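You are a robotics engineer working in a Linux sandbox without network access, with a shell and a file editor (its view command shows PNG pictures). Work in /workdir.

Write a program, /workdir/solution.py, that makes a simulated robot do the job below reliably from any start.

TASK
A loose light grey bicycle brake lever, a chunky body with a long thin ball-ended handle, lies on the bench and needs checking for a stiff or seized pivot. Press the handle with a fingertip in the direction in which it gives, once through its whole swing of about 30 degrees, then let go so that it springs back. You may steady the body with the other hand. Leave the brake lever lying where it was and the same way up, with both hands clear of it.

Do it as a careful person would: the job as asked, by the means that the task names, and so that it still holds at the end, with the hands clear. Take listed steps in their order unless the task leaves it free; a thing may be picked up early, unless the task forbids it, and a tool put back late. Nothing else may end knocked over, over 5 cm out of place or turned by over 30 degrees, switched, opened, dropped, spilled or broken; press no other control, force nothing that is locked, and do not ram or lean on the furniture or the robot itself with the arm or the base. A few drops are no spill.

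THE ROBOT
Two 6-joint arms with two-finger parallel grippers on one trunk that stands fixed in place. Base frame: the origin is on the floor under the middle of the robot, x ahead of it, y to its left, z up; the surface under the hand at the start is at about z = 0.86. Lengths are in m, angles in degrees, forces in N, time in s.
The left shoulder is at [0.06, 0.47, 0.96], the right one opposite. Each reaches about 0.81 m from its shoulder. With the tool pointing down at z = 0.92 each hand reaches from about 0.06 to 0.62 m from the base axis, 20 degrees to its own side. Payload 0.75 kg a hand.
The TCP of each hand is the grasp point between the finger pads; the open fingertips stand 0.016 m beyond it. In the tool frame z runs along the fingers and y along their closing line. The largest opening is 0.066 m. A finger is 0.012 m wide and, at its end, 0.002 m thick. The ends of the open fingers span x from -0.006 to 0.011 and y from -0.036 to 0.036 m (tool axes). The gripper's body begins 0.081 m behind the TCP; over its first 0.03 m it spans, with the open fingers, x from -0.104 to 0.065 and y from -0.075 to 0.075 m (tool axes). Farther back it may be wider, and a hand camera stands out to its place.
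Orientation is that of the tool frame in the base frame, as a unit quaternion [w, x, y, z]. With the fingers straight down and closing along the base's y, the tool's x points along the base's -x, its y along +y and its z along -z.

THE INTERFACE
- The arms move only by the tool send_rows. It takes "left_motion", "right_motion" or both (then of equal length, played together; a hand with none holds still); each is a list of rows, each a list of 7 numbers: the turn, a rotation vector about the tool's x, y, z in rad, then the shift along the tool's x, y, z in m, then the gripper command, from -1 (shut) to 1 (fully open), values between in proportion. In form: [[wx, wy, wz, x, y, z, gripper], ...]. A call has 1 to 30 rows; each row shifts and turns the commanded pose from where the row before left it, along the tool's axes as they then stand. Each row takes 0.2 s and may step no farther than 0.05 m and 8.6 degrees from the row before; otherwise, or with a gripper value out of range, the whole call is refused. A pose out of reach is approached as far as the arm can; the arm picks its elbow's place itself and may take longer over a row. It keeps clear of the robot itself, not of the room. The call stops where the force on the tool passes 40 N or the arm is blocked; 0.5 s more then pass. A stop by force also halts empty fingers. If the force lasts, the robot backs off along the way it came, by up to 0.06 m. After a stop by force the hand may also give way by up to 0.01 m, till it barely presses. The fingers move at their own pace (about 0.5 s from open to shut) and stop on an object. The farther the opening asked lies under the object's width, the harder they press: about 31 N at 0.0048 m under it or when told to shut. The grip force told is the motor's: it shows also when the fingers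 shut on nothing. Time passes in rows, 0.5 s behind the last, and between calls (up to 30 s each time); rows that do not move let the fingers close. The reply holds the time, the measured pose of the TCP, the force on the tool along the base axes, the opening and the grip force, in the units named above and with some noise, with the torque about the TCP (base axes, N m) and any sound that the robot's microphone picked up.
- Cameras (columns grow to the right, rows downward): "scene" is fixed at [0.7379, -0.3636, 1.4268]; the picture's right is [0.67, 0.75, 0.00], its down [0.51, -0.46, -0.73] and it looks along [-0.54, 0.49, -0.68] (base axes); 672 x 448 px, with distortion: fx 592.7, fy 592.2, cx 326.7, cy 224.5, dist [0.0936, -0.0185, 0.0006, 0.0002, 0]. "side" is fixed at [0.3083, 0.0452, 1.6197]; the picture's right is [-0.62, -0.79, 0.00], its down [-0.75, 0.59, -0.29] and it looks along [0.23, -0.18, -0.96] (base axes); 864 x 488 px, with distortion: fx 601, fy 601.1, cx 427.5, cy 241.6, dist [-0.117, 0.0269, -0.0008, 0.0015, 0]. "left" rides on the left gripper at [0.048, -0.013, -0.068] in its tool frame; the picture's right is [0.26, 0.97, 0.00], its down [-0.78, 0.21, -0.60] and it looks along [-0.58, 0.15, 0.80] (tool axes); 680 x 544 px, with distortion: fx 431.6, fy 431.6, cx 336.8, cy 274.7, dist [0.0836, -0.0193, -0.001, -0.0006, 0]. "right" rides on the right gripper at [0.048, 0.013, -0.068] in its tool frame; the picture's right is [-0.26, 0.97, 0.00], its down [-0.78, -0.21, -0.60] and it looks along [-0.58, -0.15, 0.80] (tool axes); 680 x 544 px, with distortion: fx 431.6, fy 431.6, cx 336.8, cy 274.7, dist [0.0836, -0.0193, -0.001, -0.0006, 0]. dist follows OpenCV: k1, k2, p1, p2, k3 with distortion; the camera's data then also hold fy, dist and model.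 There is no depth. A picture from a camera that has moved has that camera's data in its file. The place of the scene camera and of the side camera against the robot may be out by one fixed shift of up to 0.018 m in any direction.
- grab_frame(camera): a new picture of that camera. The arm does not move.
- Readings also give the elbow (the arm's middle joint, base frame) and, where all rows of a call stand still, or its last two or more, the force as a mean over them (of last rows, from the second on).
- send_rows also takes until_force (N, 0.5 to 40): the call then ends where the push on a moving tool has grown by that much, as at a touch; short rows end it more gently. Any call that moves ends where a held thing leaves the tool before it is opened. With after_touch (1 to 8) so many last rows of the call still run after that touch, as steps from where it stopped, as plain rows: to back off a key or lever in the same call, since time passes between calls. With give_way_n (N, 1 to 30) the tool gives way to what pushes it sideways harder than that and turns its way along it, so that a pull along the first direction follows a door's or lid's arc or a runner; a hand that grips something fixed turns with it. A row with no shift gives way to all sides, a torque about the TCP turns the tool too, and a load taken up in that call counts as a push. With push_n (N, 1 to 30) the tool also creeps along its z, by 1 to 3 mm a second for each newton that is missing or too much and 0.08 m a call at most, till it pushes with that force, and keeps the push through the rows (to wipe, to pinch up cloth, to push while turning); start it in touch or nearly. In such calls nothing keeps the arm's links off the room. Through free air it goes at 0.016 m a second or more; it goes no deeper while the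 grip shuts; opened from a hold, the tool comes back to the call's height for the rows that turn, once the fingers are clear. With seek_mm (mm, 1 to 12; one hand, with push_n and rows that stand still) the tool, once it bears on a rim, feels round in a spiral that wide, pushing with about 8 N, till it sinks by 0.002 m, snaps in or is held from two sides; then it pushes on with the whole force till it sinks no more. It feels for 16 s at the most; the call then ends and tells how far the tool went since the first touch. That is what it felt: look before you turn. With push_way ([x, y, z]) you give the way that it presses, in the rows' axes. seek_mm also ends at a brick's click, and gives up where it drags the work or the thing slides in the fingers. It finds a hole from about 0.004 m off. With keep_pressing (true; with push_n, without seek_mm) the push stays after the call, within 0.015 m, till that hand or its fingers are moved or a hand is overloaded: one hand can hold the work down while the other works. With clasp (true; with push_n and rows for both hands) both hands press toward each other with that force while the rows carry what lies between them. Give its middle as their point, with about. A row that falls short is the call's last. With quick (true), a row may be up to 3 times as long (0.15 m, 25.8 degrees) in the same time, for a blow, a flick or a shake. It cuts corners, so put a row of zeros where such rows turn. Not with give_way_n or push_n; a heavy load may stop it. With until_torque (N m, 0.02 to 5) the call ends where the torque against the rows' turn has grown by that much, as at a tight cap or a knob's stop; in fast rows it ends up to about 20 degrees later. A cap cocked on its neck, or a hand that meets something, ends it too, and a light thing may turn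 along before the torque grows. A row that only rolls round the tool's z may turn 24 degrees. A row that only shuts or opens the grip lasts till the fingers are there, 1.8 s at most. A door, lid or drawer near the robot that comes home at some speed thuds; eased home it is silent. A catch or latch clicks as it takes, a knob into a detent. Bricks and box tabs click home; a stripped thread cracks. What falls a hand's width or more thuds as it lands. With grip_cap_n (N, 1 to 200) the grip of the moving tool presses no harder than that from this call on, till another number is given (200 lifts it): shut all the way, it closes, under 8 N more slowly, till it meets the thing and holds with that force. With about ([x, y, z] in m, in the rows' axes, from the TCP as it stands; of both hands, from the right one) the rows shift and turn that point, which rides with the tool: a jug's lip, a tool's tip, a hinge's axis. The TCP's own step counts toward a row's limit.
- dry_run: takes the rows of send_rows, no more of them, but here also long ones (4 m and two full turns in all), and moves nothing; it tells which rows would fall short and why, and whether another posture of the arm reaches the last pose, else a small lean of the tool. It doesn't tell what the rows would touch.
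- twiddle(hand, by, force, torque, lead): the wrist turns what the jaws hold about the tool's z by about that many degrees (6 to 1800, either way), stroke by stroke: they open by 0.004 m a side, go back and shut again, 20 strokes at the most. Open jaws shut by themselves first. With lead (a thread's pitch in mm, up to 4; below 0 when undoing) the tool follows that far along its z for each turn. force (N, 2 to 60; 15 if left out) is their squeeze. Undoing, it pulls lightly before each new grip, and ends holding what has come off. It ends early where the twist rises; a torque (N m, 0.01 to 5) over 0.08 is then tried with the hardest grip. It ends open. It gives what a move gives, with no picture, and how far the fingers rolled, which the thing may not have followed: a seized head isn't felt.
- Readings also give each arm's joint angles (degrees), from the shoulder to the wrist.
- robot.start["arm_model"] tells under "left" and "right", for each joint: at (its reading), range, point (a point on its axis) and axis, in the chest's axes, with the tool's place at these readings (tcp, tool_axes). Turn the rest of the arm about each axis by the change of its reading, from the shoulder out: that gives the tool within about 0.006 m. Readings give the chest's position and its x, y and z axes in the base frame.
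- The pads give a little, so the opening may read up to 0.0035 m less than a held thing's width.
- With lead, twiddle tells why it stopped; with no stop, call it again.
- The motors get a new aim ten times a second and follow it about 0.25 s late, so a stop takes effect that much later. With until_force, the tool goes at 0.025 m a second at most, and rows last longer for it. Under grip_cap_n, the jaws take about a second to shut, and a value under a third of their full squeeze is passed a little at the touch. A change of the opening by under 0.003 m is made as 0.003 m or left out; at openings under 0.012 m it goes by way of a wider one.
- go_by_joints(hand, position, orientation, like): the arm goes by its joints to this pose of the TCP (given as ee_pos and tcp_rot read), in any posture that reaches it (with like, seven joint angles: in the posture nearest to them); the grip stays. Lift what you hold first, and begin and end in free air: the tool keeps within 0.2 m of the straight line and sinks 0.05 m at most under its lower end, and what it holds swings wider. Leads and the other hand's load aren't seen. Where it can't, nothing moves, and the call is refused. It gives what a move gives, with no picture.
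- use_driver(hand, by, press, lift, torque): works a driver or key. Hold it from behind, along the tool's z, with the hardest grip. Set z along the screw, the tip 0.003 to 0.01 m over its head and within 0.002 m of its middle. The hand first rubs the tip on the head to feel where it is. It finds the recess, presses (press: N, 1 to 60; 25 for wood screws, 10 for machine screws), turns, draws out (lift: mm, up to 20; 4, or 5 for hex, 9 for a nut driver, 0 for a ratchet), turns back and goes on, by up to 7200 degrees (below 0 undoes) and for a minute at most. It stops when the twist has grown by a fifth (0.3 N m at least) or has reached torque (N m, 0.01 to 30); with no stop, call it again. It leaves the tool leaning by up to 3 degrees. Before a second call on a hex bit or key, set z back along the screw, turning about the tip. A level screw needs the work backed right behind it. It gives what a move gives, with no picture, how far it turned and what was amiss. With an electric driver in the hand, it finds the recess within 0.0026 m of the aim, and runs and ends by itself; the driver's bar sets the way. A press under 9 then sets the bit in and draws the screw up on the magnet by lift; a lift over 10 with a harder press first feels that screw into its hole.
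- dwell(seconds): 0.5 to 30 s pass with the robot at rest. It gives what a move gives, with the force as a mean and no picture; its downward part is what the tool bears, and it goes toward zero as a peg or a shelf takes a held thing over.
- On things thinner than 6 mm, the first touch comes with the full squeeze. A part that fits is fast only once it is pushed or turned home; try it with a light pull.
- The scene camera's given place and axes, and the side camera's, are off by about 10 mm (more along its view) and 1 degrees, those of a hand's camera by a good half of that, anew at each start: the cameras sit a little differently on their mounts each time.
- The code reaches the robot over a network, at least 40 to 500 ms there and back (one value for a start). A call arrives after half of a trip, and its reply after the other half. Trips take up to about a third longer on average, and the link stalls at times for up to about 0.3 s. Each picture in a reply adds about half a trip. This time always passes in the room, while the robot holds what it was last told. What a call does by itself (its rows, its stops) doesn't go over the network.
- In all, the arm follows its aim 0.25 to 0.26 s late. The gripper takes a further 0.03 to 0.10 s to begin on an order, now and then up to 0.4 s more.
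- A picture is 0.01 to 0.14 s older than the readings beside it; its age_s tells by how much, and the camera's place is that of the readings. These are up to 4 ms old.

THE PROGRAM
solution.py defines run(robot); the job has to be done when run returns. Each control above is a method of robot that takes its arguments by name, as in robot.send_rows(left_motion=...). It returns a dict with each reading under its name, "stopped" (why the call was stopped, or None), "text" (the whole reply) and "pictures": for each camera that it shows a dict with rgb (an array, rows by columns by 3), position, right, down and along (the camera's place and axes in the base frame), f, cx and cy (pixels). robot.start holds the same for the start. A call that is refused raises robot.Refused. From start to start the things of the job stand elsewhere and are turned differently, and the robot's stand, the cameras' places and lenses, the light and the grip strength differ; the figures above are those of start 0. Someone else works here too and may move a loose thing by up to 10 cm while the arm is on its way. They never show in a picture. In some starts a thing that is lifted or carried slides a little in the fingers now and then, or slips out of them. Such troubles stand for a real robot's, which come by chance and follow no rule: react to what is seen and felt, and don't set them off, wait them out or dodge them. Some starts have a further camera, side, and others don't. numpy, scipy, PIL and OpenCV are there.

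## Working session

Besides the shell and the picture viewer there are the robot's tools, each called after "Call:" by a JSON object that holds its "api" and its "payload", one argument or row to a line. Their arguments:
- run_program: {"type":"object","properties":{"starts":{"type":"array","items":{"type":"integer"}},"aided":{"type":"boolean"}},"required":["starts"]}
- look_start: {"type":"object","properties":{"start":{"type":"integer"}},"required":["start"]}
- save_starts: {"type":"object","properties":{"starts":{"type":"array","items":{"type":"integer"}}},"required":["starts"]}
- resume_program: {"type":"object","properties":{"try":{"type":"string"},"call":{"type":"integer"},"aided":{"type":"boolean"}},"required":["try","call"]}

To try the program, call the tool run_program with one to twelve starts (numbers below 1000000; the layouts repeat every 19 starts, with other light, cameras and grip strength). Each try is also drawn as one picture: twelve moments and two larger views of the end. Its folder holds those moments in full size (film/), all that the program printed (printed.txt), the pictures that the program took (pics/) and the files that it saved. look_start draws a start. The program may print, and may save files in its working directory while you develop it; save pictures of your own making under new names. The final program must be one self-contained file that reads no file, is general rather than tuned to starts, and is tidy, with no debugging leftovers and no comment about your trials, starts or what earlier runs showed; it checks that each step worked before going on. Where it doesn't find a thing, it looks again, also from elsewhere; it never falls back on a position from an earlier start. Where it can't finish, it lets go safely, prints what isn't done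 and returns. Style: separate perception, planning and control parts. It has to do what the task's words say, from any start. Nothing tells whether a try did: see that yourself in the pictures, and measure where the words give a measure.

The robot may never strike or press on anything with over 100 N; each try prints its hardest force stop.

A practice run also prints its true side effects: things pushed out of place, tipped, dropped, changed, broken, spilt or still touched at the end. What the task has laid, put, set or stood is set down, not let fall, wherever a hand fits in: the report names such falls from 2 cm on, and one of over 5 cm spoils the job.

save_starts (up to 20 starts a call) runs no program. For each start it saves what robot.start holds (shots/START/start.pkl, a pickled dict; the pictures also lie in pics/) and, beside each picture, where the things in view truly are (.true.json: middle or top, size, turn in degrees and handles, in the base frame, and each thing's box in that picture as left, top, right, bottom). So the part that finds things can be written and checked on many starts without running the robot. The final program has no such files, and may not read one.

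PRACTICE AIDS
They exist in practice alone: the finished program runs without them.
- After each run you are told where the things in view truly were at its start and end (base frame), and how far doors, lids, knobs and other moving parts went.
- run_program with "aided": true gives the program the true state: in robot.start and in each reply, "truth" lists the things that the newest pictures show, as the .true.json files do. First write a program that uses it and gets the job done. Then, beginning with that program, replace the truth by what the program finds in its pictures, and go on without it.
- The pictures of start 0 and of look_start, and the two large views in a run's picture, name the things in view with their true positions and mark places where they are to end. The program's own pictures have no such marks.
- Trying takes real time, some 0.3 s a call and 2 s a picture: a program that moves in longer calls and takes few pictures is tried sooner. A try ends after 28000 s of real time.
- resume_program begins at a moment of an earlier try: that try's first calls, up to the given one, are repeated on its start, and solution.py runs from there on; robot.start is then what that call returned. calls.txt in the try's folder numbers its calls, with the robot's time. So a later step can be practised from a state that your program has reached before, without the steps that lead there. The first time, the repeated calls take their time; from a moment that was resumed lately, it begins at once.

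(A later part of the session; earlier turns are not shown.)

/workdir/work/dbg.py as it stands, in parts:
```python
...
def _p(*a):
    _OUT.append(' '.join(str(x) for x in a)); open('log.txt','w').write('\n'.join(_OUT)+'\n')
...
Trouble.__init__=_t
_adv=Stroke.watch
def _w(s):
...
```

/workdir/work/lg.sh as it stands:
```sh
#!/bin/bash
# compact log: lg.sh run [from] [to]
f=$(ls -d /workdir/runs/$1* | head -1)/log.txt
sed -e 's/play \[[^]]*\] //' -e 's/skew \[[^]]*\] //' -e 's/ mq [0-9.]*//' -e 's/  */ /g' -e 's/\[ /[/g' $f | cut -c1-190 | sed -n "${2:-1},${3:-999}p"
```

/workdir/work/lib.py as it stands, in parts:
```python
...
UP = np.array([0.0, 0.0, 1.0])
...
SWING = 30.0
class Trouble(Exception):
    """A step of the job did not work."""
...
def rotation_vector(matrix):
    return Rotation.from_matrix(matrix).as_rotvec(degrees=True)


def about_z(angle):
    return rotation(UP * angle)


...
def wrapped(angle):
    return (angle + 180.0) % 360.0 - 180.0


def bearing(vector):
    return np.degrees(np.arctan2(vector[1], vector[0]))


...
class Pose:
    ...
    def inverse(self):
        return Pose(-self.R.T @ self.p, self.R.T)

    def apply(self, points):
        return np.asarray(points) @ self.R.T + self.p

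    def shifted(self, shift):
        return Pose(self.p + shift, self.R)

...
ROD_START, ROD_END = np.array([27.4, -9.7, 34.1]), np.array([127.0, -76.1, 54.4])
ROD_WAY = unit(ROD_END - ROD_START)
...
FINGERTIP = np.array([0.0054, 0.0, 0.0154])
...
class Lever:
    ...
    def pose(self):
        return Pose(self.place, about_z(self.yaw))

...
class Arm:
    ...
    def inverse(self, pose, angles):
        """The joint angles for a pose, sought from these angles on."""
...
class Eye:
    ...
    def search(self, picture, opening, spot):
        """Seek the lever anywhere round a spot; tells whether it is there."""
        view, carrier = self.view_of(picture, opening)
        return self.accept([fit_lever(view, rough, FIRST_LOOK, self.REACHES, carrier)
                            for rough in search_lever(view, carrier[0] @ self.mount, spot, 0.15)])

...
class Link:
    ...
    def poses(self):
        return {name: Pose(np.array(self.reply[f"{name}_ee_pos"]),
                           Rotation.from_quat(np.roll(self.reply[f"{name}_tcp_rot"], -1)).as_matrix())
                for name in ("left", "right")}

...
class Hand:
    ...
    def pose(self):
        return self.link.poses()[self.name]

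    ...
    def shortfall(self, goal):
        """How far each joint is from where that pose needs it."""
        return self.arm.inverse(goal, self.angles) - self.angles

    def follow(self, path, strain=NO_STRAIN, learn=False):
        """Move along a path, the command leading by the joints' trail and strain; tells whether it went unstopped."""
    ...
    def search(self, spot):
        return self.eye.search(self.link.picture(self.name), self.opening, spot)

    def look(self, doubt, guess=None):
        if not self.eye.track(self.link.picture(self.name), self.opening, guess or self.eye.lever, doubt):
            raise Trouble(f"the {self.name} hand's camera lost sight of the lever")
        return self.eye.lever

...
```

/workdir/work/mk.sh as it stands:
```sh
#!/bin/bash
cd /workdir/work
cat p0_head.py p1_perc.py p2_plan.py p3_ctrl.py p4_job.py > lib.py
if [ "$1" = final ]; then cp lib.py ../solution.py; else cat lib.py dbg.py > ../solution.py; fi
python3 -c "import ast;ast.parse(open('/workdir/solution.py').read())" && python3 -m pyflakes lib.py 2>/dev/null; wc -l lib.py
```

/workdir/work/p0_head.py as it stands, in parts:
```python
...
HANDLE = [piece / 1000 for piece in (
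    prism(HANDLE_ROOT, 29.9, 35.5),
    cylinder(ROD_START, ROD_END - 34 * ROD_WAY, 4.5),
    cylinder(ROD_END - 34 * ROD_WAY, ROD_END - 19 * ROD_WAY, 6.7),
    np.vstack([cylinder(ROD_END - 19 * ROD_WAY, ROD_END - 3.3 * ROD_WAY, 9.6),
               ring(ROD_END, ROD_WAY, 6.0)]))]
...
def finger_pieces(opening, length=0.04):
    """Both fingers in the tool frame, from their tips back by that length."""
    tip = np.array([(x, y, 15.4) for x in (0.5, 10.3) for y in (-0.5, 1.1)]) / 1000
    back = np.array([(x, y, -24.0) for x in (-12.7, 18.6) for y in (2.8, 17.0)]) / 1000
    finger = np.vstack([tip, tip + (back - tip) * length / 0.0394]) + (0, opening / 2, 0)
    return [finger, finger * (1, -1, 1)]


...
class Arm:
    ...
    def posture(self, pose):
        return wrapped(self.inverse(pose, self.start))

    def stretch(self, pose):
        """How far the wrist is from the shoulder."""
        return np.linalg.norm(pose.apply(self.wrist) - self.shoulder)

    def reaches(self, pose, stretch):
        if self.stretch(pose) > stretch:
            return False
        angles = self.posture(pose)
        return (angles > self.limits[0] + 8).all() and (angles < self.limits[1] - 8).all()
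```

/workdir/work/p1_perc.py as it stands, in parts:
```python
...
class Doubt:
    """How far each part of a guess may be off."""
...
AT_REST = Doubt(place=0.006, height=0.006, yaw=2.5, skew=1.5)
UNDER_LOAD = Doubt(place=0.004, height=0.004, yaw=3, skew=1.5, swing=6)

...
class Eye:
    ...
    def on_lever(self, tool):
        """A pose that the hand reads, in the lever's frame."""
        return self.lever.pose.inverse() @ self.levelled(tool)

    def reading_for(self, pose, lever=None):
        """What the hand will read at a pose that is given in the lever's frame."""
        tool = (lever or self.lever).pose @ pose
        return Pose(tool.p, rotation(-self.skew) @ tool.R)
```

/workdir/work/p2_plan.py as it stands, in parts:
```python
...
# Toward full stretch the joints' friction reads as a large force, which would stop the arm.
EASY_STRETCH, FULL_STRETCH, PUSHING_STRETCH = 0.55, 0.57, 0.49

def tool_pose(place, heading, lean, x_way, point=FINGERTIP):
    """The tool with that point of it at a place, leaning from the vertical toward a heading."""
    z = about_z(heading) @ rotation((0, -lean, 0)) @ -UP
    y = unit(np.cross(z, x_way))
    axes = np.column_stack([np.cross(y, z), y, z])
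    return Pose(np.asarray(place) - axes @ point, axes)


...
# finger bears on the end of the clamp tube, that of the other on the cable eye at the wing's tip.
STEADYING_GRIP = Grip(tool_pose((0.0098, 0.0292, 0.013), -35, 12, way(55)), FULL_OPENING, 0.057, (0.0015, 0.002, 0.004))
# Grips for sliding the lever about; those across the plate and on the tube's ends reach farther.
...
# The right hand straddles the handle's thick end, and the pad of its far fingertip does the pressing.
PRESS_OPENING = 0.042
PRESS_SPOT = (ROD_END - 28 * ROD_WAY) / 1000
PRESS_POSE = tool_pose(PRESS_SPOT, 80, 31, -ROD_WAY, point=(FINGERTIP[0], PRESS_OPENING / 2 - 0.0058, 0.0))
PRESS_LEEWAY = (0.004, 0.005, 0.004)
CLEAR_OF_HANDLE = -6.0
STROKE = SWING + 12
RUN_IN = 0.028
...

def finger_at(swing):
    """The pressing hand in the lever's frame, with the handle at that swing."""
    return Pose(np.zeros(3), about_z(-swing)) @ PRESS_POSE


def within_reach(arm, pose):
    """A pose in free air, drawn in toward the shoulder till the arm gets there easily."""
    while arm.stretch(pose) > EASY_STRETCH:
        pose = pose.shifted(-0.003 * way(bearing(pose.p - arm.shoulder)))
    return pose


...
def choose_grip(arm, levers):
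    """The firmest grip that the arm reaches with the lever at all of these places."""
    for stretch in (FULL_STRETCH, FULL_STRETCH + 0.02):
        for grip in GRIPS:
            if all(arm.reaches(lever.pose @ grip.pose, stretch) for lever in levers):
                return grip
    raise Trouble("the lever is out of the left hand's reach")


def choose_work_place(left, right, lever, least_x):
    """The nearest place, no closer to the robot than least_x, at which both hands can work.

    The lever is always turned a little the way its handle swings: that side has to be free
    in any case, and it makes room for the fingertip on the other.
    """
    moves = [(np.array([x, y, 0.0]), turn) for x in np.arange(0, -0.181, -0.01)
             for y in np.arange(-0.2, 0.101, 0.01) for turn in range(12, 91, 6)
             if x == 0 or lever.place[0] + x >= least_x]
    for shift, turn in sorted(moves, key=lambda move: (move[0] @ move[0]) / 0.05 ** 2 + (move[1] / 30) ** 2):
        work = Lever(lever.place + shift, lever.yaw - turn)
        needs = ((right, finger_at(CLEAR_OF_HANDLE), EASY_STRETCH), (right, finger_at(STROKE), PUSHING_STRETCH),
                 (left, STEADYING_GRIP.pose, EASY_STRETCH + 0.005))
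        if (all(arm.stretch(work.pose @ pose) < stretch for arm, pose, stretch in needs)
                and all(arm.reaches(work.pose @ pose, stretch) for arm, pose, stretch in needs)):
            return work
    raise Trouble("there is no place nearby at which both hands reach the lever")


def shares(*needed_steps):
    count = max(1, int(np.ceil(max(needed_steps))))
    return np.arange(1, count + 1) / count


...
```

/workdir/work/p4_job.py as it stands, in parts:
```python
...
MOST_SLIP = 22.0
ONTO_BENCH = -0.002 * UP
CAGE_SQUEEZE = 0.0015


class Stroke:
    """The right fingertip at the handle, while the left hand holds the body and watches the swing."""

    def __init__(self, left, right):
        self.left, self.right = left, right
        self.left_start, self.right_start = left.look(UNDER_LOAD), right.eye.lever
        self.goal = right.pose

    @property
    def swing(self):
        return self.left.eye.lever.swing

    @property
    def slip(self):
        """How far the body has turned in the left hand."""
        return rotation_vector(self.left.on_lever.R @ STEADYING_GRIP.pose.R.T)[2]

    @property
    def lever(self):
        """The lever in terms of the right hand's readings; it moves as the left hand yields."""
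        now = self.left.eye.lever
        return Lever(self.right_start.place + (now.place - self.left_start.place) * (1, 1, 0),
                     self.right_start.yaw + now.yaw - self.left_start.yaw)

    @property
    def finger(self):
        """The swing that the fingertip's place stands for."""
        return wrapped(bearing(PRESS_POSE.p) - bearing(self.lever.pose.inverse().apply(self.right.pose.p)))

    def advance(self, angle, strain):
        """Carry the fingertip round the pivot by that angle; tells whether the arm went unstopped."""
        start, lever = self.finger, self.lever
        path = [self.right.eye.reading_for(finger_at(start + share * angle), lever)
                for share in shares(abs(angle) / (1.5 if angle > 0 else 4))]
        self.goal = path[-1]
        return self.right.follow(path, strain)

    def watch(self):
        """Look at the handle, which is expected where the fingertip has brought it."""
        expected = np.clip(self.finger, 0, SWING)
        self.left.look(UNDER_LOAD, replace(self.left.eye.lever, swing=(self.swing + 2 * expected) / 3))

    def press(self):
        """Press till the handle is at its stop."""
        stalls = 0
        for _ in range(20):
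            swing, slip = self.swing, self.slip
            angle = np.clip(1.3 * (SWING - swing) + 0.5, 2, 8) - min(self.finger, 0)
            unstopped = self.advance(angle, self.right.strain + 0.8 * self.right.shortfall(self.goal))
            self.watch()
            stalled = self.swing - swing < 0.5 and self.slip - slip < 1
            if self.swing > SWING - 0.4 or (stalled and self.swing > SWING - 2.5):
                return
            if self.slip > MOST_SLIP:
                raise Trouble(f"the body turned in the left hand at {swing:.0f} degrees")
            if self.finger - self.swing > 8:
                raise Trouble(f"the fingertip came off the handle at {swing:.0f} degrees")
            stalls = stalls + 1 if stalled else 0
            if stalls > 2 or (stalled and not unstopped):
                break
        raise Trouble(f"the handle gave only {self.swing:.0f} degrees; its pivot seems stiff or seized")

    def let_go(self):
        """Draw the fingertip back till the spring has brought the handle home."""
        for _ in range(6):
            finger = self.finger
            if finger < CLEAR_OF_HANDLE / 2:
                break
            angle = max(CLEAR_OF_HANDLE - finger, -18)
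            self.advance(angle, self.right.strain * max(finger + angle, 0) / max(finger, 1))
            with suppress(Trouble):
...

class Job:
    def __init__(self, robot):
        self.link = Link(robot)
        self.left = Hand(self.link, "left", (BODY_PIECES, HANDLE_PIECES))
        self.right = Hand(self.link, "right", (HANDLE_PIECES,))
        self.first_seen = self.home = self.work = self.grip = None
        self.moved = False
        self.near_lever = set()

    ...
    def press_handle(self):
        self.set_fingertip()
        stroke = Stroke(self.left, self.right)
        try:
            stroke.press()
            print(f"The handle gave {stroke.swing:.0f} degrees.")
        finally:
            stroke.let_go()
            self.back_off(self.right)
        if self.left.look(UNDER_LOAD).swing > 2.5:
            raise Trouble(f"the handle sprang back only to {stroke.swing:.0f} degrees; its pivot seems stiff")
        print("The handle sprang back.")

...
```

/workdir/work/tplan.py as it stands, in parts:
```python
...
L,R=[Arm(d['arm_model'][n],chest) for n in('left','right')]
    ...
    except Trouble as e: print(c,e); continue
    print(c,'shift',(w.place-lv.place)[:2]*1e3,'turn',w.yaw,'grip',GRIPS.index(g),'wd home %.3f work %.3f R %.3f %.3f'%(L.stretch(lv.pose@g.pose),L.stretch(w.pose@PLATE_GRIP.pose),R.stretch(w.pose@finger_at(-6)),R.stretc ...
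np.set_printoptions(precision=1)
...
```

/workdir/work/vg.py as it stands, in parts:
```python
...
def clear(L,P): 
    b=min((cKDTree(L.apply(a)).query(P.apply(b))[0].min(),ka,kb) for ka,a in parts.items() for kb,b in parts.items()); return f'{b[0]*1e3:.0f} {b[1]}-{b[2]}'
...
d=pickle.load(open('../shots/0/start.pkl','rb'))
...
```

View /workdir/work/z.png

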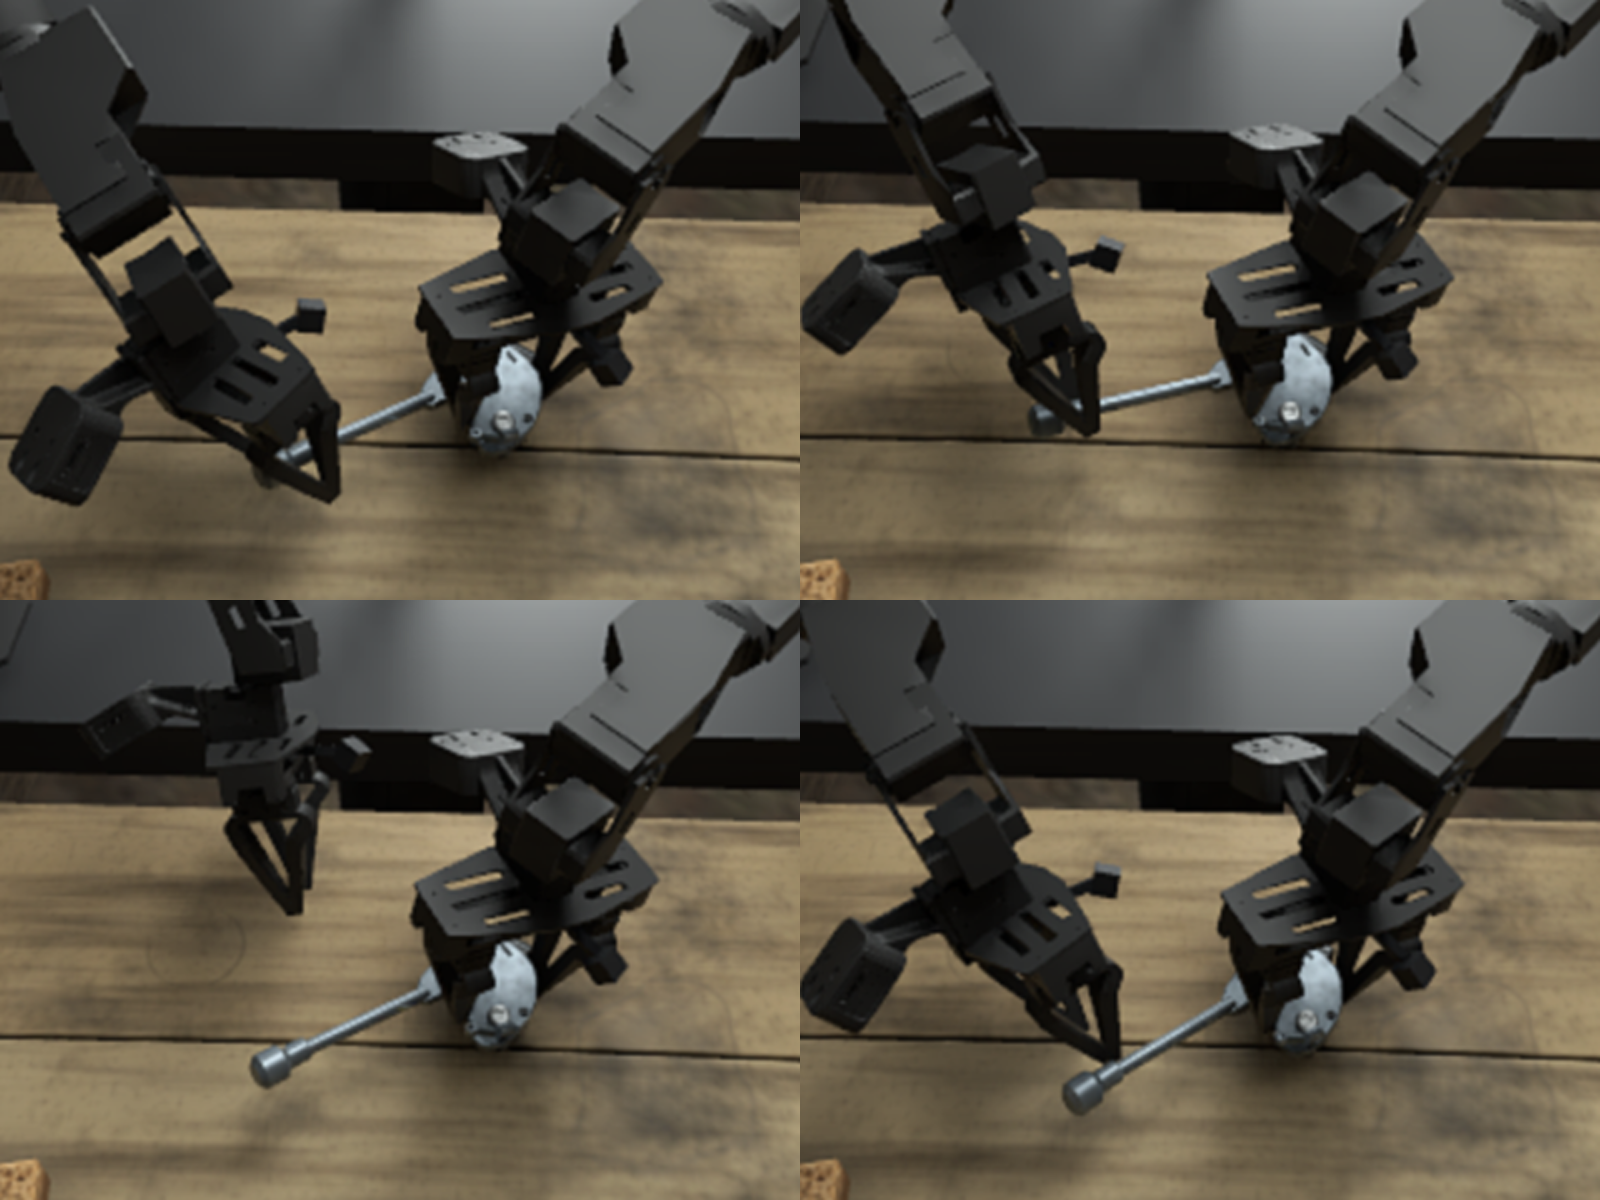

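```bash
cd /workdir/work; python3 - <<'EOF'
s=open('p4_job.py').read()
a=s.index("class Stroke"); b=s.index("class Job")
s=s[:a]+'''class Stroke:
    """The right fingertip at the handle, while the left hand holds the body and watches the swing.

    The right hand's camera sees the handle alone, so its lever is one at rest that turns with the handle.
    """

    def __init__(self, left, right):
        self.left, self.right, self.goal = left, right, right.pose
        left.look(UNDER_LOAD)

    @property
    def swing(self):
        return self.left.eye.lever.swing

    @property
    def slip(self):
        """How far the body has turned in the left hand."""
        return rotation_vector(self.left.on_lever.R @ STEADYING_GRIP.pose.R.T)[2]

    @property
    def gap(self):
        """The angle from the fingertip to the handle."""
        return wrapped(bearing(self.right.on_lever.p) - bearing(PRESS_POSE.p))

    def advance(self, angle, strain):
        """Carry the fingertip round the pivot by that angle and look; tells whether the arm went unstopped."""
        right, gap = self.right, self.gap
        path = [right.eye.reading_for(finger_at(share * angle - gap))
                for share in shares(abs(angle) / (1.5 if angle > 0 else 4))]
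        unstopped, self.goal = right.follow(path, strain), path[-1]
        turn = max(-self.gap, -1.4 * self.swing)
        right.look(ON_THE_MOVE, replace(right.eye.lever, yaw=right.eye.lever.yaw - turn))
        self.left.look(UNDER_LOAD, replace(self.left.eye.lever, swing=np.clip(self.swing + turn / 1.4, 0, SWING)))
        return unstopped

    def press(self):
        """Press till the handle is at its stop."""
        stalls = 0
        for _ in range(20):
            swing, slip = self.swing, self.slip
            angle = np.clip(1.3 * (SWING - swing) + 0.5, 2, 8) + max(self.gap, 0)
            unstopped = self.advance(angle, self.right.strain + 0.8 * self.right.shortfall(self.goal))
            stalled = self.swing - swing < 0.5 and self.slip - slip < 1
            if self.swing > SWING - 0.4 or (stalled and self.swing > SWING - 2.5):
                return
            if self.slip > MOST_SLIP:
                raise Trouble(f"the body turned in the left hand at {swing:.0f} degrees")
            if self.gap < -6:
                raise Trouble(f"the fingertip came off the handle at {swing:.0f} degrees")
            stalls = stalls + 1 if stalled else 0
            if stalls > 2 or (stalled and not unstopped):
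                break
        raise Trouble(f"the handle gave only {self.swing:.0f} degrees; its pivot seems stiff or seized")

    def let_go(self):
        """Draw the fingertip back till the handle no longer follows it."""
        for _ in range(8):
            if not -6 < self.gap < 3:
                break
            self.advance(-np.clip(self.swing + 6, 6, 12), self.right.strain / 2)


'''+s[b:]
s=s.replace('''        finally:
            stroke.let_go()
''','''        finally:
            with suppress(Trouble):
                stroke.let_go()
''')
open('p4_job.py','w').write(s)
s=open('p1_perc.py').read()
s=s.replace("UNDER_LOAD = Doubt(","ON_THE_MOVE = Doubt(place=0.008, height=0.006, yaw=4, skew=1.5)\nUNDER_LOAD = Doubt(")
open('p1_perc.py','w').write(s)
s=open('p2_plan.py').read()
s=s.replace("PRESS_POSE = tool_pose(PRESS_SPOT, 80, 31, -ROD_WAY, point=(FINGERTIP[0], PRESS_OPENING / 2 - 0.0058, 0.0))","PRESS_POSE = tool_pose(PRESS_SPOT, 105, 31, -about_z(5) @ ROD_WAY,\n                       point=(FINGERTIP[0], PRESS_OPENING / 2 - 0.0055, -0.006))")
s=s.replace("PRESS_SPOT = (ROD_END - 28 * ROD_WAY)","PRESS_SPOT = (ROD_END - 30 * ROD_WAY)")
s=s.replace("for stretch in (FULL_STRETCH, FULL_STRETCH + 0.02):","for stretch in (EASY_STRETCH + 0.005, FULL_STRETCH, FULL_STRETCH + 0.02):").replace("STROKE = SWING + 12","STROKE = SWING + 18").replace("0.55, 0.57, 0.49","0.55, 0.57, 0.48")
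open('p2_plan.py','w').write(s)
s=open('dbg.py').read()
a=s.index("_adv=Stroke.watch")
s=s[:a]+'''_adv=Stroke.advance
def _w(s,angle,strain):
    ok=_adv(s,angle,strain); _p(f'        by {angle:.1f} gap {s.gap:.1f} swing {s.swing:.1f} slip {s.slip:.1f} spot {(s.right.on_lever.inverse().apply(PRESS_SPOT))*1e3} strain {s.right.strain}'); return ok
Stroke.advance=_w
'''
open('dbg.py','w').write(s)
s=open('tplan.py').read().replace("PLATE_GRIP","STEADYING_GRIP").replace("finger_at(38)","finger_at(STROKE)")
open('tplan.py','w').write(s)
EOF
./mk.sh; python3 tplan.py
```

```text
1071 lib.py
[  56.  -14.  116.  -28.   63. -115.] 0.3700338607923121 [ 27. -16. 116.  14.  59.  75.] 0.37078221520222343
(0.48, 0) shift [-60.  30.] turn -18.0 grip 2 wd home 0.532 work 0.549 R 0.547 0.407 [ 49.  41.  61.   1.  66. -94.] [32. 42. 62. 30. 63. 53.] [ 48.  16. 107. -11.  27. 143.] [-134.] 0.1s
(0.38, 0.05) shift [0. 0.] turn -12.0 grip 0 wd home 0.504 work 0.507 R 0.547 0.402 [ 52.  32.  78.  -1.  59. -85.] [36. 42. 62. 31. 64. 51.] [ 52.  15. 108.  -8.  26. 138.] [-125.] 0.0s
(0.48, 0.05) shift [-50.   0.] turn -24.0 grip 1 wd home 0.545 work 0.544 R 0.544 0.425 [  46.   40.   63.    3.   65. -104.] [34. 42. 63. 29. 59. 60.] [ 52.  19. 102. -20.  30. 159.] [-131.] 0.0s
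(0.38, 0) shift [0. 0.] turn -12.0 grip 0 wd home 0.544 work 0.546 R 0.519 0.365 [ 55.  40.  63.  -2.  65. -81.] [32. 36. 73. 33. 62. 44.] [ 47.  10. 117.  -2.  22. 128.] [-129.] 0.0s
(0.53, 0.15) there is no place nearby at which both hands reach the lever
(0.38, 0.1) shift [  0. -10.] turn -18.0 grip 0 wd home 0.466 work 0.480 R 0.550 0.430 [ 48.  27.  87.   1.  55. -96.] [40. 43. 61. 29. 60. 61.] [ 58.  20. 101. -19.  31. 158.] [-121.] 0.0s
(0.53, 0.1) there is no place nearby at which both hands reach the lever
(0.43, 0.05) shift [-20.   0.] turn -18.0 grip 0 wd home 0.535 work 0.528 R 0.549 0.415 [ 48.  36.  70.   1.  62. -95.] [35. 43. 61. 30. 62. 56.] [ 51.  18. 105. -14.  28. 148.] [-128.] 0.0s
(0.48, 0.15) shift [-60. -50.] turn -42.0 grip 0 wd home 0.505 work 0.517 R 0.509 0.476 [  42.   34.   74.    8.   62. -128.] [43. 34. 77. 20. 42. 87.] [  65.   28.   88.  -32.   48. -166.] [-125.] 0.2s
(0.53, 0) there is no place nearby at which both hands reach the lever
(0.53, -0.1) there is no place nearby at which both hands reach the lever
(0.53, 0.25) there is no place nearby at which both hands reach the lever
(0.45, -0.07) shift [-70.  60.] turn -12.0 grip 3 wd home 0.537 work 0.554 R 0.514 0.359 [ 56.  42.  59.  -2.  67. -81.] [31. 35. 75. 33. 62. 43.] [ 45.   8. 119.  -0.  22. 126.] [-134.] 0.1s
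(0.6, 0.2) there is no place nearby at which both hands reach the lever
(0.3, 0.1) shift [0. 0.] turn -12.0 grip 0 wd home 0.420 work 0.422 R 0.520 0.403 [ 56.  17. 103.  -3.  49. -79.] [46. 36. 73. 30. 55. 58.] [ 66.  16. 108. -22.  29. 162.] [-118.] 0.0s
[101.7 -44.3  33.5]
[ 85.9 -79.5  15.5]
[[-82.7  33.4 -12. ]
 [ 23.6  74.4  44.8]
 [ 26.5  38.  -77.1]] 65.84165675929482 24.981263892980245
[array([36.5, 10.5, 19.9]), array([-16.9,  47.9,   6.1])] [102.1 131.4 112.5 141.8]
[array([ -4.5, -15.2,  10. ]), array([-18.3,  50. ,  10. ])] [33.8 59.2 33.8 59.2]
[array([-37.7, -10.3,   9. ]), array([-28.3,  49.5,   9. ])] [27.7 52.6 27.7 52.6]
[array([-37.1,  -6.2,  21. ]), array([-28.9,  45.4,   5. ])] [22.4 46.  37.  60.6]
```

```bash
cd /workdir/work; python3 - <<'EOF'
s=open('p2_plan.py').read()
s=s.replace("tool_pose(PRESS_SPOT, 105, 31, -about_z(5) @ ROD_WAY,","tool_pose(PRESS_SPOT, 100, 31, -about_z(14) @ ROD_WAY,").replace("PRESS_OPENING / 2 - 0.0055, -0.006","PRESS_OPENING / 2 - 0.007, -0.006").replace("PRESS_SPOT = (ROD_END - 30 * ROD_WAY)","PRESS_SPOT = (ROD_END - 27 * ROD_WAY)")
s=s.replace("STROKE = SWING + 18","STROKE = SWING + 16").replace("0.55, 0.57, 0.48","0.555, 0.57, 0.49").replace("EASY_STRETCH + 0.005","EASY_STRETCH")
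old=s[s.index("        needs = ((right"):s.index("            return work")]
new='''        hold, first, last = (work.pose @ pose for pose in
                             (STEADYING_GRIP.pose, finger_at(CLEAR_OF_HANDLE), finger_at(STROKE)))
        if (right.stretch(last) < PUSHING_STRETCH and left.reaches([hold], EASY_STRETCH)
                and right.reaches([first, last], EASY_STRETCH)):
'''
s=s.replace(old,new).replace("if all(arm.reaches(lever.pose @ grip.pose, stretch) for lever in levers):","if arm.reaches([lever.pose @ grip.pose for lever in levers], stretch):")
open('p2_plan.py','w').write(s)
s=open('p0_head.py').read()
a=s.index("    def reaches(")
s=s[:a]+'''    def reaches(self, poses, stretch):
        """Whether the arm can go through these poses in turn, with room to spare in its joints."""
        if max(map(self.stretch, poses)) > stretch:
            return False
        angles = self.posture(poses[0])
        for pose in poses:
            angles = self.inverse(pose, angles)
            if (angles < self.limits[0] + 8).any() or (angles > self.limits[1] - 8).any():
                return False
        return True


'''
open('p0_head.py','w').write(s)
EOF
./mk.sh; python3 tplan.py; python3 -c "
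from vg import *
print([clear(STEADYING_GRIP.pose,finger_at(s)) for s in(-6,15,32,46)])
from scipy.spatial import ConvexHull
# angle at which the far finger touches the handle
def pts(p):
    h=ConvexHull(p); w=np.random.dirichlet([.3]*3,(len(h.simplices),600)); return np.einsum('snk,skd->snd',w,p[h.simplices]).reshape(-1,3)
H=np.vstack([pts(p) for p in HANDLE[1:]])
for k in(0,1):
  e=ConvexHull(finger_pieces(PRESS_OPENING,.06)[k]).equations
  for s in(-20,-16,-12,-6,-2,-1,0,1):
    q=finger_at(s).inverse().apply(H); d=(q@e[:,:3].T+e[:,3]).max(1); print(k,s,round(d.min()*1e3,1),q[d.argmin()]*1e3,end=' | ')
  print()
"
```

```text
1076 lib.py
[  56.  -14.  116.  -28.   63. -115.] 0.3700338607923121 [ 27. -16. 116.  14.  59.  75.] 0.37078221520222343
(0.48, 0) shift [-60.  30.] turn -18.0 grip 2 wd home 0.532 work 0.549 R 0.543 0.408 [ 49.  41.  61.   1.  66. -94.] [32. 41. 64. 30. 60. 44.] [ 48.  16. 107. -13.  27. 133.] [-135.] 0.1s
(0.38, 0.05) shift [0. 0.] turn -12.0 grip 0 wd home 0.504 work 0.507 R 0.544 0.403 [ 52.  32.  78.  -1.  59. -85.] [36. 41. 64. 30. 61. 42.] [ 51.  16. 108. -11.  26. 128.] [-125.] 0.0s
(0.48, 0.05) shift [-40.   0.] turn -24.0 grip 1 wd home 0.545 work 0.551 R 0.549 0.432 [  45.   42.   60.    3.   66. -105.] [33. 43. 61. 27. 58. 52.] [ 51.  20. 100. -20.  32. 147.] [-131.] 0.2s
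(0.38, 0) shift [0. 0.] turn -12.0 grip 0 wd home 0.544 work 0.546 R 0.516 0.367 [ 55.  40.  63.  -2.  65. -81.] [32. 35. 74. 32. 59. 35.] [ 46.  10. 117.  -5.  23. 119.] [-129.] 0.0s
(0.53, 0.15) shift [-80. -70.] turn -30.0 grip 0 wd home 0.545 work 0.542 R 0.553 0.461 [  42.   39.   64.    5.   65. -115.] [36. 44. 59. 24. 55. 61.] [ 55.  25.  92. -25.  38. 159.] [-128.] 0.3s
(0.38, 0.1) shift [-10. -20.] turn -12.0 grip 0 wd home 0.466 work 0.478 R 0.554 0.421 [ 50.  26.  87.  -1.  55. -86.] [39. 44. 59. 29. 61. 46.] [ 55.  18. 103. -14.  29. 134.] [-121.] 0.1s
(0.53, 0.1) shift [-80. -20.] turn -30.0 grip 1 wd home 0.535 work 0.542 R 0.553 0.461 [  42.   39.   64.    5.   65. -115.] [36. 44. 59. 24. 55. 61.] [ 55.  25.  92. -25.  38. 159.] [-132.] 0.3s
(0.43, 0.05) shift [-10.   0.] turn -18.0 grip 0 wd home 0.535 work 0.534 R 0.554 0.422 [ 48.  38.  67.   1.  63. -96.] [34. 44. 59. 28. 61. 47.] [ 50.  19. 103. -15.  29. 136.] [-128.] 0.1s
(0.48, 0.15) shift [-50. -50.] turn -30.0 grip 0 wd home 0.505 work 0.515 R 0.550 0.466 [  42.   33.   75.    5.   61. -116.] [39. 43. 61. 23. 53. 64.] [ 59.  26.  91. -27.  40. 163.] [-125.] 0.4s
(0.53, 0) shift [-80.  70.] turn -30.0 grip 2 wd home 0.559 work 0.549 R 0.548 0.453 [  43.   41.   61.    5.   67. -114.] [35. 42. 62. 25. 54. 60.] [ 54.  24.  95. -25.  37. 159.] [-135.] 0.2s
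(0.53, -0.1) there is no place nearby at which both hands reach the lever
(0.53, 0.25) shift [ -80. -170.] turn -30.0 grip 0 wd home 0.499 work 0.542 R 0.553 0.461 [  42.   39.   64.    5.   65. -115.] [36. 44. 59. 24. 55. 61.] [ 55.  25.  92. -25.  38. 159.] [-123.] 0.4s
(0.45, -0.07) shift [-70.  60.] turn -12.0 grip 3 wd home 0.537 work 0.554 R 0.511 0.360 [ 56.  42.  59.  -2.  67. -81.] [31. 34. 76. 33. 59. 33.] [ 45.   9. 118.  -4.  22. 117.] [-135.] 0.1s
(0.6, 0.2) there is no place nearby at which both hands reach the lever
(0.3, 0.1) shift [0. 0.] turn -12.0 grip 0 wd home 0.420 work 0.422 R 0.517 0.403 [ 56.  17. 103.  -3.  49. -79.] [46. 36. 74. 29. 52. 49.] [ 65.  16. 108. -24.  30. 152.] [-118.] 0.0s
[104.5 -44.3  35. ]
[ 95.3 -80.5  14.6]
[[-87.5  19.6  -8. ]
 [ 12.9  76.5  45.6]
 [ 16.8  43.2 -77.1]] 75.63590816788737 28.6940659246098
[array([36.5, 10.5, 19.9]), array([-16.9,  47.9,   6.1])] [102.1 131.4 112.5 141.8]
[array([ -4.5, -15.2,  10. ]), array([-18.3,  50. ,  10. ])] [33.8 59.2 33.8 59.2]
[array([-37.7, -10.3,   9. ]), array([-28.3,  49.5,   9. ])] [27.7 52.6 27.7 52.6]
[array([-37.1,  -6.2,  21. ]), array([-28.9,  45.4,   5. ])] [22.4 46.  37.  60.6]
['42 slider-cam', '50 slider-cam', '61 slider-cam', '44 brk-cam']
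0 -20 26.0 [41.3 -3.8 -5.7] | 0 -16 21.4 [36.2  0.7 -4.3] | 0 -12 16.6 [31.1  5.4 -3. ] | 0 -6 9.1 [23.1 12.8 -1.5] | 0 -2 3.6 [10.9 18.5 -3.9] | 0 -1 1.8 [10.2 20.2 -3.1] | 0 0 0.1 [ 9.6 21.9 -2.3] | 0 1 -1.7 [ 9.  23.6 -1.4] | 
1 -20 -8.5 [ 10.5 -33.5 -35.6] | 1 -16 -7.5 [  8.1 -31.7 -28.3] | 1 -12 -0.3 [  1.5 -24.2 -25.1] | 1 -6 11.0 [ -7.  -12.4 -20.3] | 1 -2 18.9 [-11.8  -4.2 -16.8] | 1 -1 20.9 [-12.9  -2.1 -15.8] | 1 0 22.9 [-14.   -0.  -14.9] | 1 1 24.9 [-15.1   2.1 -13.9] | 
```

```bash
cd /workdir/work; sed -i 's/PRESS_OPENING = 0.042/PRESS_OPENING = 0.046/; s/PRESS_OPENING \/ 2 - 0.007, -0.006/PRESS_OPENING \/ 2 - 0.007, -0.008/' p2_plan.py; ./mk.sh
```

```text
1076 lib.py
```

Call:
{"api": "run_program", "payload": {
  "starts": [2],
  "aided": true
}}

```text
start 2: the program ran to its end; ended at 120 s after 105 calls; force stops 1, the hardest at 42 N; side effects: none; picture: runs/017_start2/film.png
truly, at the start (base frame, m): brake lever arm middle [0.549, -0.009, 0.903], turned to -0.0 degrees (shut 0.0, open 30.0); brake lever middle [0.48, 0.05, 0.882], turned -90.0 degrees; spanner middle [0.63, 0.22, 0.864], turned -96.0 degrees; sanding block middle [0.64, -0.23, 0.875], turned -170.0 degrees; scooter wheel middle [0.71, 0.0, 0.885], turned 180.0 degrees; hex key middle [0.71, 0.26, 0.862], turned -110.0 degrees; hub nut middle [0.77, 0.145, 0.944], turned 180.0 degrees; nut middle [0.69, 0.32, 0.864], turned -140.0 degrees
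truly, at the end (base frame, m): brake lever arm middle [0.549, -0.011, 0.903], turned to -0.0 degrees (shut 0.0, open 30.0); brake lever middle [0.481, 0.048, 0.882], turned -91.0 degrees; short mudguard middle [0.44, -0.55, 0.886], turned -92.0 degrees; sanding block middle [0.64, -0.23, 0.875], turned -170.0 degrees; spanner middle [0.63, 0.22, 0.864], turned -96.0 degrees; cross screwdriver middle [0.61, 0.46, 0.875], turned -85.0 degrees; hex key middle [0.71, 0.26, 0.862], turned -110.0 degrees; nut middle [0.69, 0.32, 0.864], turned -140.0 degrees; nut middle [0.69, 0.355, 0.864], turned -160.0 degrees; nut middle [0.69, 0.39, 0.864], turned 180.0 degrees
truly, parts that move: brake lever arm turns from 0 (shut) to 30 (open) degrees: -0 at the start, -0 to 28.7 on the way, -0 at the end; gauge needle turns from 0 (shut) to 240 (open) degrees: -0 at the start, -0 to -0 on the way, -0 at the end
trouble: the handle gave only 16 degrees; its pivot seems stiff or seized
trouble: the left hand's camera lost sight of the lever
Not done: checking the handle: the handle gave only 16 degrees; its pivot seems stiff or seized
```

```bash
cd /workdir/work; n=$(grep -n 'advance<press' ../runs/017*/log.txt | head -1 | cut -d: -f1); ./lg.sh 017 $((n-6)) $((n+56)) | sed 's/ x1 / /'
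```

```text
 look14 r [454.3 33.4 865.4] yaw -32.6 sw 0.0 q 0.00 0.86 n215 tip [103.7 -66.4 46.4] c 82.5 T (-0.0, [0.446, 0.049, 0.883], -117.0, 2)
t54 r move<steer<close_in<set_fingertip< err [0.1 0.4 -0.3] 0.5 wd 0.523 F [20. 12. -2.] w 45.9 
 look15 r [455.1 32.7 865.4] yaw -32.5 sw 0.0 q 0.00 0.85 n205 tip [107.8 -65.5 45. ] c 81.7 T (-0.0, [0.446, 0.049, 0.883], -117.0, 2)
t55 r move<steer<close_in<set_fingertip< err [0.2 -1.1 -1.9] 0.2 wd 0.529 F [-14. -10. 2.] w 45.9 
 look16 r [452.9 32.3 864.5] yaw -32.2 sw 0.0 q 0.00 0.83 n281 tip [107.3 -51.7 20. ] c 82.5 T (-0.0, [0.446, 0.049, 0.883], -117.0, 2)
 look17 l [441.9 34.9 857.9] yaw -24.3 sw 1.6 q 0.83 1.00 n418 tip [10.6 28.3 9.3] c -37.4 T (-0.0, [0.446, 0.049, 0.883], -117.0, 2)
t58 r advance<press<press_handle err [0.9 0.5 3.6] 0.4 wd 0.489 F [19. 12. -2.] w 46.6 oF [-11. 9. 2.] [-0.27, -0.36, -0.34] 0.0559 
 look18 r [451.1 29.6 862.9] yaw -36.5 sw 0.0 q 0.00 0.82 n209 tip [94.6 -64.9 27.3] c 71.5 T (-0.0, [0.441, 0.046, 0.884], -119.0, 4)
 look19 l [436.9 31.7 858.9] yaw -26.5 sw 2.0 q 0.84 1.00 n421 tip [11.1 27.7 8.5] c -37.0 T (-0.0, [0.441, 0.046, 0.884], -119.0, 4)
 by 14.5 gap -2.1 swing 2.0 slip -2.1 spot [1.2 16.6 -2.2] strain [0. 0. -0. -0. 0. 0.]
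t61 r advance<press<press_handle err [1.9 -0.1 4.4] 0.6 wd 0.471 F [20. 13. -2.] w 47.0 oF [-10. 7. 2.] [-0.16, -0.32, -0.54] 0.0562 
 look20 r [448.8 26.1 860.9] yaw -42.0 sw 0.0 q 0.00 0.87 n221 tip [94. -65.4 27.8] c 71.1 T (4.6, [0.439, 0.044, 0.884], -120.0, 4)
 look21 l [434. 30. 859.] yaw -27.7 sw 6.5 q 0.81 1.00 n409 tip [11.2 27.8 8.5] c -36.5 T (4.6, [0.439, 0.044, 0.884], -120.0, 4)
 by 8.0 gap -2.5 swing 6.5 slip -1.6 spot [0.5 16.7 -1.1] strain [-0. 0.2 0.1 0.1 0.1 -0.1]
t63 r advance<press<press_handle err [1. -1.2 -1.1] 0.3 wd 0.452 F [20. 13. -5.] w 47.0 oF [-10. 5. 3.] [-0.33, -0.37, -0.58] 0.0566 
 look22 r [446.1 24.7 853.6] yaw -48.7 sw 0.0 q 0.00 0.87 n215 tip [96.5 -66.7 28. ] c 72.2 T (6.8, [0.434, 0.042, 0.885], -123.0, 8)
 look23 l [427.7 28.7 860.3] yaw -30.9 sw 8.2 q 0.77 0.97 n385 tip [14. 28.4 7.3] c -33.5 T (6.8, [0.434, 0.042, 0.885], -123.0, 8)
 by 8.0 gap -2.2 swing 8.2 slip 1.0 spot [2.9 16.8 -0.8] strain [0.2 0.4 0.3 -0.5 -0.2 0.5]
t66 r advance<press<press_handle err [4.1 -2.5 4.4] 0.5 wd 0.436 F [19. 12. -3.] w 47.4 oF [-9. 3. 4.] [-0.26, -0.22, -0.72] 0.057 
 look24 r [442.8 22.3 851.1] yaw -53.2 sw 0.0 q 0.00 0.89 n222 tip [96.5 -66.7 28.1] c 70.7 T (11.2, [0.433, 0.042, 0.886], -124.0, 8)
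 look25 l [426.1 28.6 860.5] yaw -32.1 sw 12.4 q 0.77 0.82 n363 tip [14.6 28.5 7.1] c -32.7 T (11.2, [0.432, 0.042, 0.886], -124.0, 8)
 by 8.0 gap -2.3 swing 12.4 slip 1.6 spot [3. 16.8 -0.2] strain [0.3 0.4 0.1 -0.5 0.2 0.5]
t68 r advance<press<press_handle err [5.5 -2.1 6.5] 1.2 wd 0.421 F [22. 11. -0.] w 47.0 oF [-7. 2. 4.] [-0.31, -0.35, -0.87] 0.0577 
 look26 r [440.5 20.7 851.1] yaw -57.9 sw 0.0 q 0.00 0.88 n213 tip [96.4 -66.1 28.1] c 69.8 T (14.8, [0.431, 0.041, 0.886], -125.0, 8)
 look27 l [424.2 28.3 860.6] yaw -33.4 sw 15.8 q 0.77 0.79 n359 tip [15. 28.8 7. ] c -31.8 T (14.8, [0.431, 0.041, 0.886], -125.0, 8)
 by 8.0 gap -2.1 swing 15.8 slip 2.5 spot [3.2 16.5 -0.4] strain [0.7 0.7 0.3 -0.5 0. 0.6]
t70 r advance<press<press_handle err [6. -2. 5.6] 1.0 wd 0.414 F [22. 8. 1.] w 47.0 oF [1. -7. 8.] [0.25, 0.32, -1.06] 0.0577 
 look28 r [438.8 18.1 848.3] yaw -61.8 sw 0.0 q 0.00 0.91 n225 tip [94.1 -66.5 29.8] c 69.5 T (18.5, [0.43, 0.041, 0.886], -126.0, 8)
 look29 l [423. 28.1 860.6] yaw -34.1 sw 19.8 q 0.76 0.71 n349 tip [15.2 29. 7. ] c -31.4 T (18.5, [0.43, 0.041, 0.886], -126.0, 8)
 by 8.0 gap -2.9 swing 19.8 slip 2.8 spot [0.8 16.5 1.3] strain [1.1 1.1 0.4 0. 0.3 0.4]
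t73 r advance<press<press_handle err [6. -2.2 7.3] 1.1 wd 0.405 F [25. 7. 4.] w 46.6 oF [0. -7. 9.] [0.2, 0.17, -1.18] 0.0577 
 look30 r [436. 15.4 846.9] yaw -65.9 sw 0.0 q 0.00 0.92 n228 tip [93.4 -66.1 30.4] c 68.9 T (22.1, [0.428, 0.04, 0.886], -126.0, 9)
 look31 l [420.9 26.9 860.7] yaw -34.9 sw 22.3 q 0.78 0.66 n346 tip [15.2 29. 7. ] c -31.3 T (22.1, [0.428, 0.04, 0.886], -126.0, 9)
 by 8.0 gap -2.9 swing 22.3 slip 2.9 spot [0.2 16.2 1.5] strain [1.6 1.4 0.7 0. 0.4 0.6]
t75 r advance<press<press_handle err [4.3 -1. 7.7] 1.1 wd 0.398 F [23. 6. 6.] w 46.6 oF [-3. -6. 7.] [0.18, -0.02, -1.25] 0.0585 
 look32 r [430.4 15. 846.6] yaw -69.7 sw 0.0 q 0.00 0.93 n229 tip [93.8 -65.8 29.5] c 68.7 T (25.2, [0.426, 0.039, 0.886], -128.0, 8)
 look33 l [418.3 26.4 860.7] yaw -36.4 sw 24.7 q 0.79 0.70 n353 tip [15.8 29.7 6.9] c -30.3 T (25.2, [0.426, 0.039, 0.886], -128.0, 8)
 by 8.0 gap -2.8 swing 24.7 slip 3.9 spot [0.5 16.5 0.7] strain [2.1 2. 0.9 0.3 0.5 0.7]
t77 r advance<press<press_handle err [4.8 -1.6 7. ] 1.1 wd 0.393 F [13. -10. 6.] w 47.0 oF [-12. 3. 5.] [-0.12, -0.48, -1.42] 0.0585 ['heard: thud']
 look34 r [427.6 12.7 844.6] yaw -73.9 sw 0.0 q 0.00 0.93 n233 tip [92.5 -65.9 30.4] c 69.0 T (28.6, [0.425, 0.039, 0.886], -129.0, 8)
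 look35 l [416.1 26.3 860.3] yaw -37.4 sw 28.0 q 0.80 0.70 n359 tip [15.8 29.9 7. ] c -30.4 T (28.6, [0.424, 0.039, 0.886], -129.0, 8)
 by 7.4 gap -3.0 swing 28.0 slip 3.9 spot [-0.8 16. 1.4] strain [2.4 2.6 1. 0.9 0.6 0.5]
t79 r advance<press<press_handle err [13.2 -2.7 10.1] 1.6 wd 0.390 F [7. 1. 0.] w 47.4 oF [2. -8. 0.] [0.26, -0.26, -1.04] 0.0585 stopped in row 4 (right hand): the force on the tool passed 
 look36 r [416.2 9.2 845.6] yaw -64.6 sw 0.0 q 0.00 0.94 n221 tip [88.6 -63.8 31.1] c 60.3 T (15.1, [0.415, 0.034, 0.885], -134.0, 8)
 look37 l [405.3 22.2 860.1] yaw -41.9 sw 15.9 q 0.82 0.72 n362 tip [16. 30.2 6.9] c -30.8 T (15.1, [0.415, 0.034, 0.885], -134.0, 8)
 by 3.1 gap -4.7 swing 15.9 slip 3.8 spot [-4.5 18.3 2.2] strain [0. 0. 0. 0. 0. 0.]
TROUBLE the handle gave only 16 degrees; its pivot seems stiff or seized
t81 r advance<let_go<press_handle err [-0.4 7.8 13.6] 1.9 wd 0.391 F [-11. -8. 11.] w 47.7 oF [1. -6. 4.] [0.39, 0.11, -0.94] 0.0581 
 look38 r [422.8 8.4 849.8] yaw -57.6 sw 0.0 q 0.00 0.91 n268 tip [87.5 -63.6 31.2] c 75.1 T (8.0, [0.414, 0.033, 0.886], -133.0, 9)
 look39 l [404.5 21.8 860.2] yaw -41.6 sw 9.2 q 0.80 0.73 n352 tip [16.2 30.1 6.8] c -30.8 T (8.0, [0.414, 0.033, 0.886], -133.0, 9)
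 by -12.0 gap -3.2 swing 9.2 slip 3.7 spot [-6.5 14.5 -0.4] strain [0. 0. 0. 0. 0. 0.]
t83 r advance<let_go<press_handle err [-6. 9.8 11. ] 1.7 wd 0.410 F [-17. -9. 12.] w 47.4 oF [-0. -7. 3.] [0.29, 0.21, -0.54] 0.0573 
 look40 r [424.4 9.3 848.5] yaw -48.2 sw 0.0 q 0.00 0.87 n262 tip [85.7 -63.6 33.8] c 74.8 T (-0.0, [0.413, 0.033, 0.886], -132.0, 10)
 look41 l [404.9 21.1 860.8] yaw -39.8 sw 1.5 q 0.76 0.89 n359 tip [16.9 29.5 6.4] c -30.9 T (-0.0, [0.413, 0.033, 0.886], -132.0, 10)
 by -12.0 gap -3.7 swing 1.5 slip 3.2 spot [-8.7 13.5 1.7] strain [0. 0. 0. 0. 0. 0.]
t85 r advance<let_go<press_handle err [-9. 10.4 13.1] 1.9 wd 0.421 F [-2. -3. 1.] w 45.9 oF [8. -9. 3.] [0.38, 0.22, -0.05] 0.0529 stopped in row 3 (left hand): the held thing left the tool;
 look42 r [439.7 16.2 839.2] yaw -44.4 sw 0.0 q 0.00 0.90 n190 tip [78.5 -77.2 44.3] c 76.4 T (-0.0, [0.42, 0.037, 0.887], -125.0, 17)
 look43 l FAILED [405.4 20.1 855.8] yaw -30.4 sw 6.2 q 0.41 0.47 n170 tip [26.2 36.6 12.2] c -39.2 T (-0.0, [0.42, 0.037, 0.887], -125.0, 17)
 look44 l FAILED x9 [405.4 20.1 855.8] yaw -30.3 sw 6.2 q 0.41 0.47 n171 tip [26.3 36.6 12.2] c -39.3 T (-0.0, [0.42, 0.037, 0.887], -125.0, 17)
TROUBLE the left hand's camera lost sight of the lever
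t88 r back_out<back_off<press_handle err [1.2 -0.3 7.2] 1.5 wd 0.422 F [-0. 1. -9.] w 45.9 
t91 r travel<withdraw<put_back err [-1.6 -0.2 6.6] 1.9 wd 0.369 F [11. 7. 3.] w 45.9 
 fingers l 65.9 0.1 
```

```bash
cd /workdir/work; python3 - <<'EOF'
s=open('p4_job.py').read()
s=s.replace('''        self.left, self.right, self.goal = left, right, right.pose
''','''        self.left, self.right, self.goal = left, right, right.pose
        self.height = right.eye.reading_for(PRESS_POSE).p[2]
''')
old=s[s.index("        right, gap = self.right, self.gap"):s.index("        unstopped, self.goal")]
new='''        right = self.right
        start = Pose(right.on_lever.p, finger_at(-self.gap).R)
        arc = [right.eye.reading_for(swung(start, share * angle))
               for share in shares(abs(angle) / (1.5 if angle > 0 else 4))]
        path = [pose.shifted((self.height - pose.p[2]) * UP) for pose in arc]
'''
s=s.replace(old,new).replace("CAGE_SQUEEZE = 0.0015","CAGE_SQUEEZE = 0.002")
open('p4_job.py','w').write(s)
s=open('p2_plan.py').read()
old=s[s.index("def finger_at"):s.index("def within_reach")]
new='''def swung(pose, swing):
    """A pose in the lever's frame, carried round the pivot the way the handle gives."""
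    return Pose(np.zeros(3), about_z(-swing)) @ pose


def finger_at(swing):
    return swung(PRESS_POSE, swing)


'''
s=s.replace(old,new)
open('p2_plan.py','w').write(s)
EOF
./mk.sh; cat > st.sh <<'EOF'
#!/bin/bash
# stroke summary of a run
python3 - "$@" <<'PY'
import sys,glob,re
for a in sys.argv[1:]:
  for d in sorted(glob.glob(f'/workdir/runs/{a}*')):
    print(d.split('/')[-1]); L=open(d+'/log.txt').read().split('\n'); mv=r=l=None
    sq=lambda s:re.sub(r'\s+',' ',s).replace('[ ','[').replace(' ]',']')
    g=lambda p,s:(re.search(p,s) or [0,''])[1]
    for i,x in enumerate(L):
        if 'advance' in x and x[0]=='t': mv=x
        elif ' look' in x:
            if re.search(r'look\d+ r',x): r=x
            else: l=x
            if 'FAILED' in x: print(sq(x)[:110])
        elif x.strip().startswith('by '):
            print(sq(x.split('strain')[0]),'| T',g(r'T \(([-\d.]+)',l),'tilt',g(r'(\d+)\)$',l),'ry',g(r'yaw ([-\d.]+)',r),'ly',g(r'yaw ([-\d.]+)',l),'err',sq(g(r'err (\[.*?\])',mv)),'F',sq(g(r' F (\[.*?\])',mv)),'Mz',g(r'([-\d.]+)\] 0\.0',mv),'w',g(r'\] (0\.0\d*)',mv),'thud'*('thud' in mv),'STOP'*('stopped' in mv))
        elif 'TROUBLE' in x or 'fingers l' in x and float(x.split()[3])>3 or 'work' in x[:5] or 'stopped' in x: print(sq(x)[:60],g(r'(stopped.{70})',x))
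PY
EOF
chmod +x st.sh
```

```text
1083 lib.py
```

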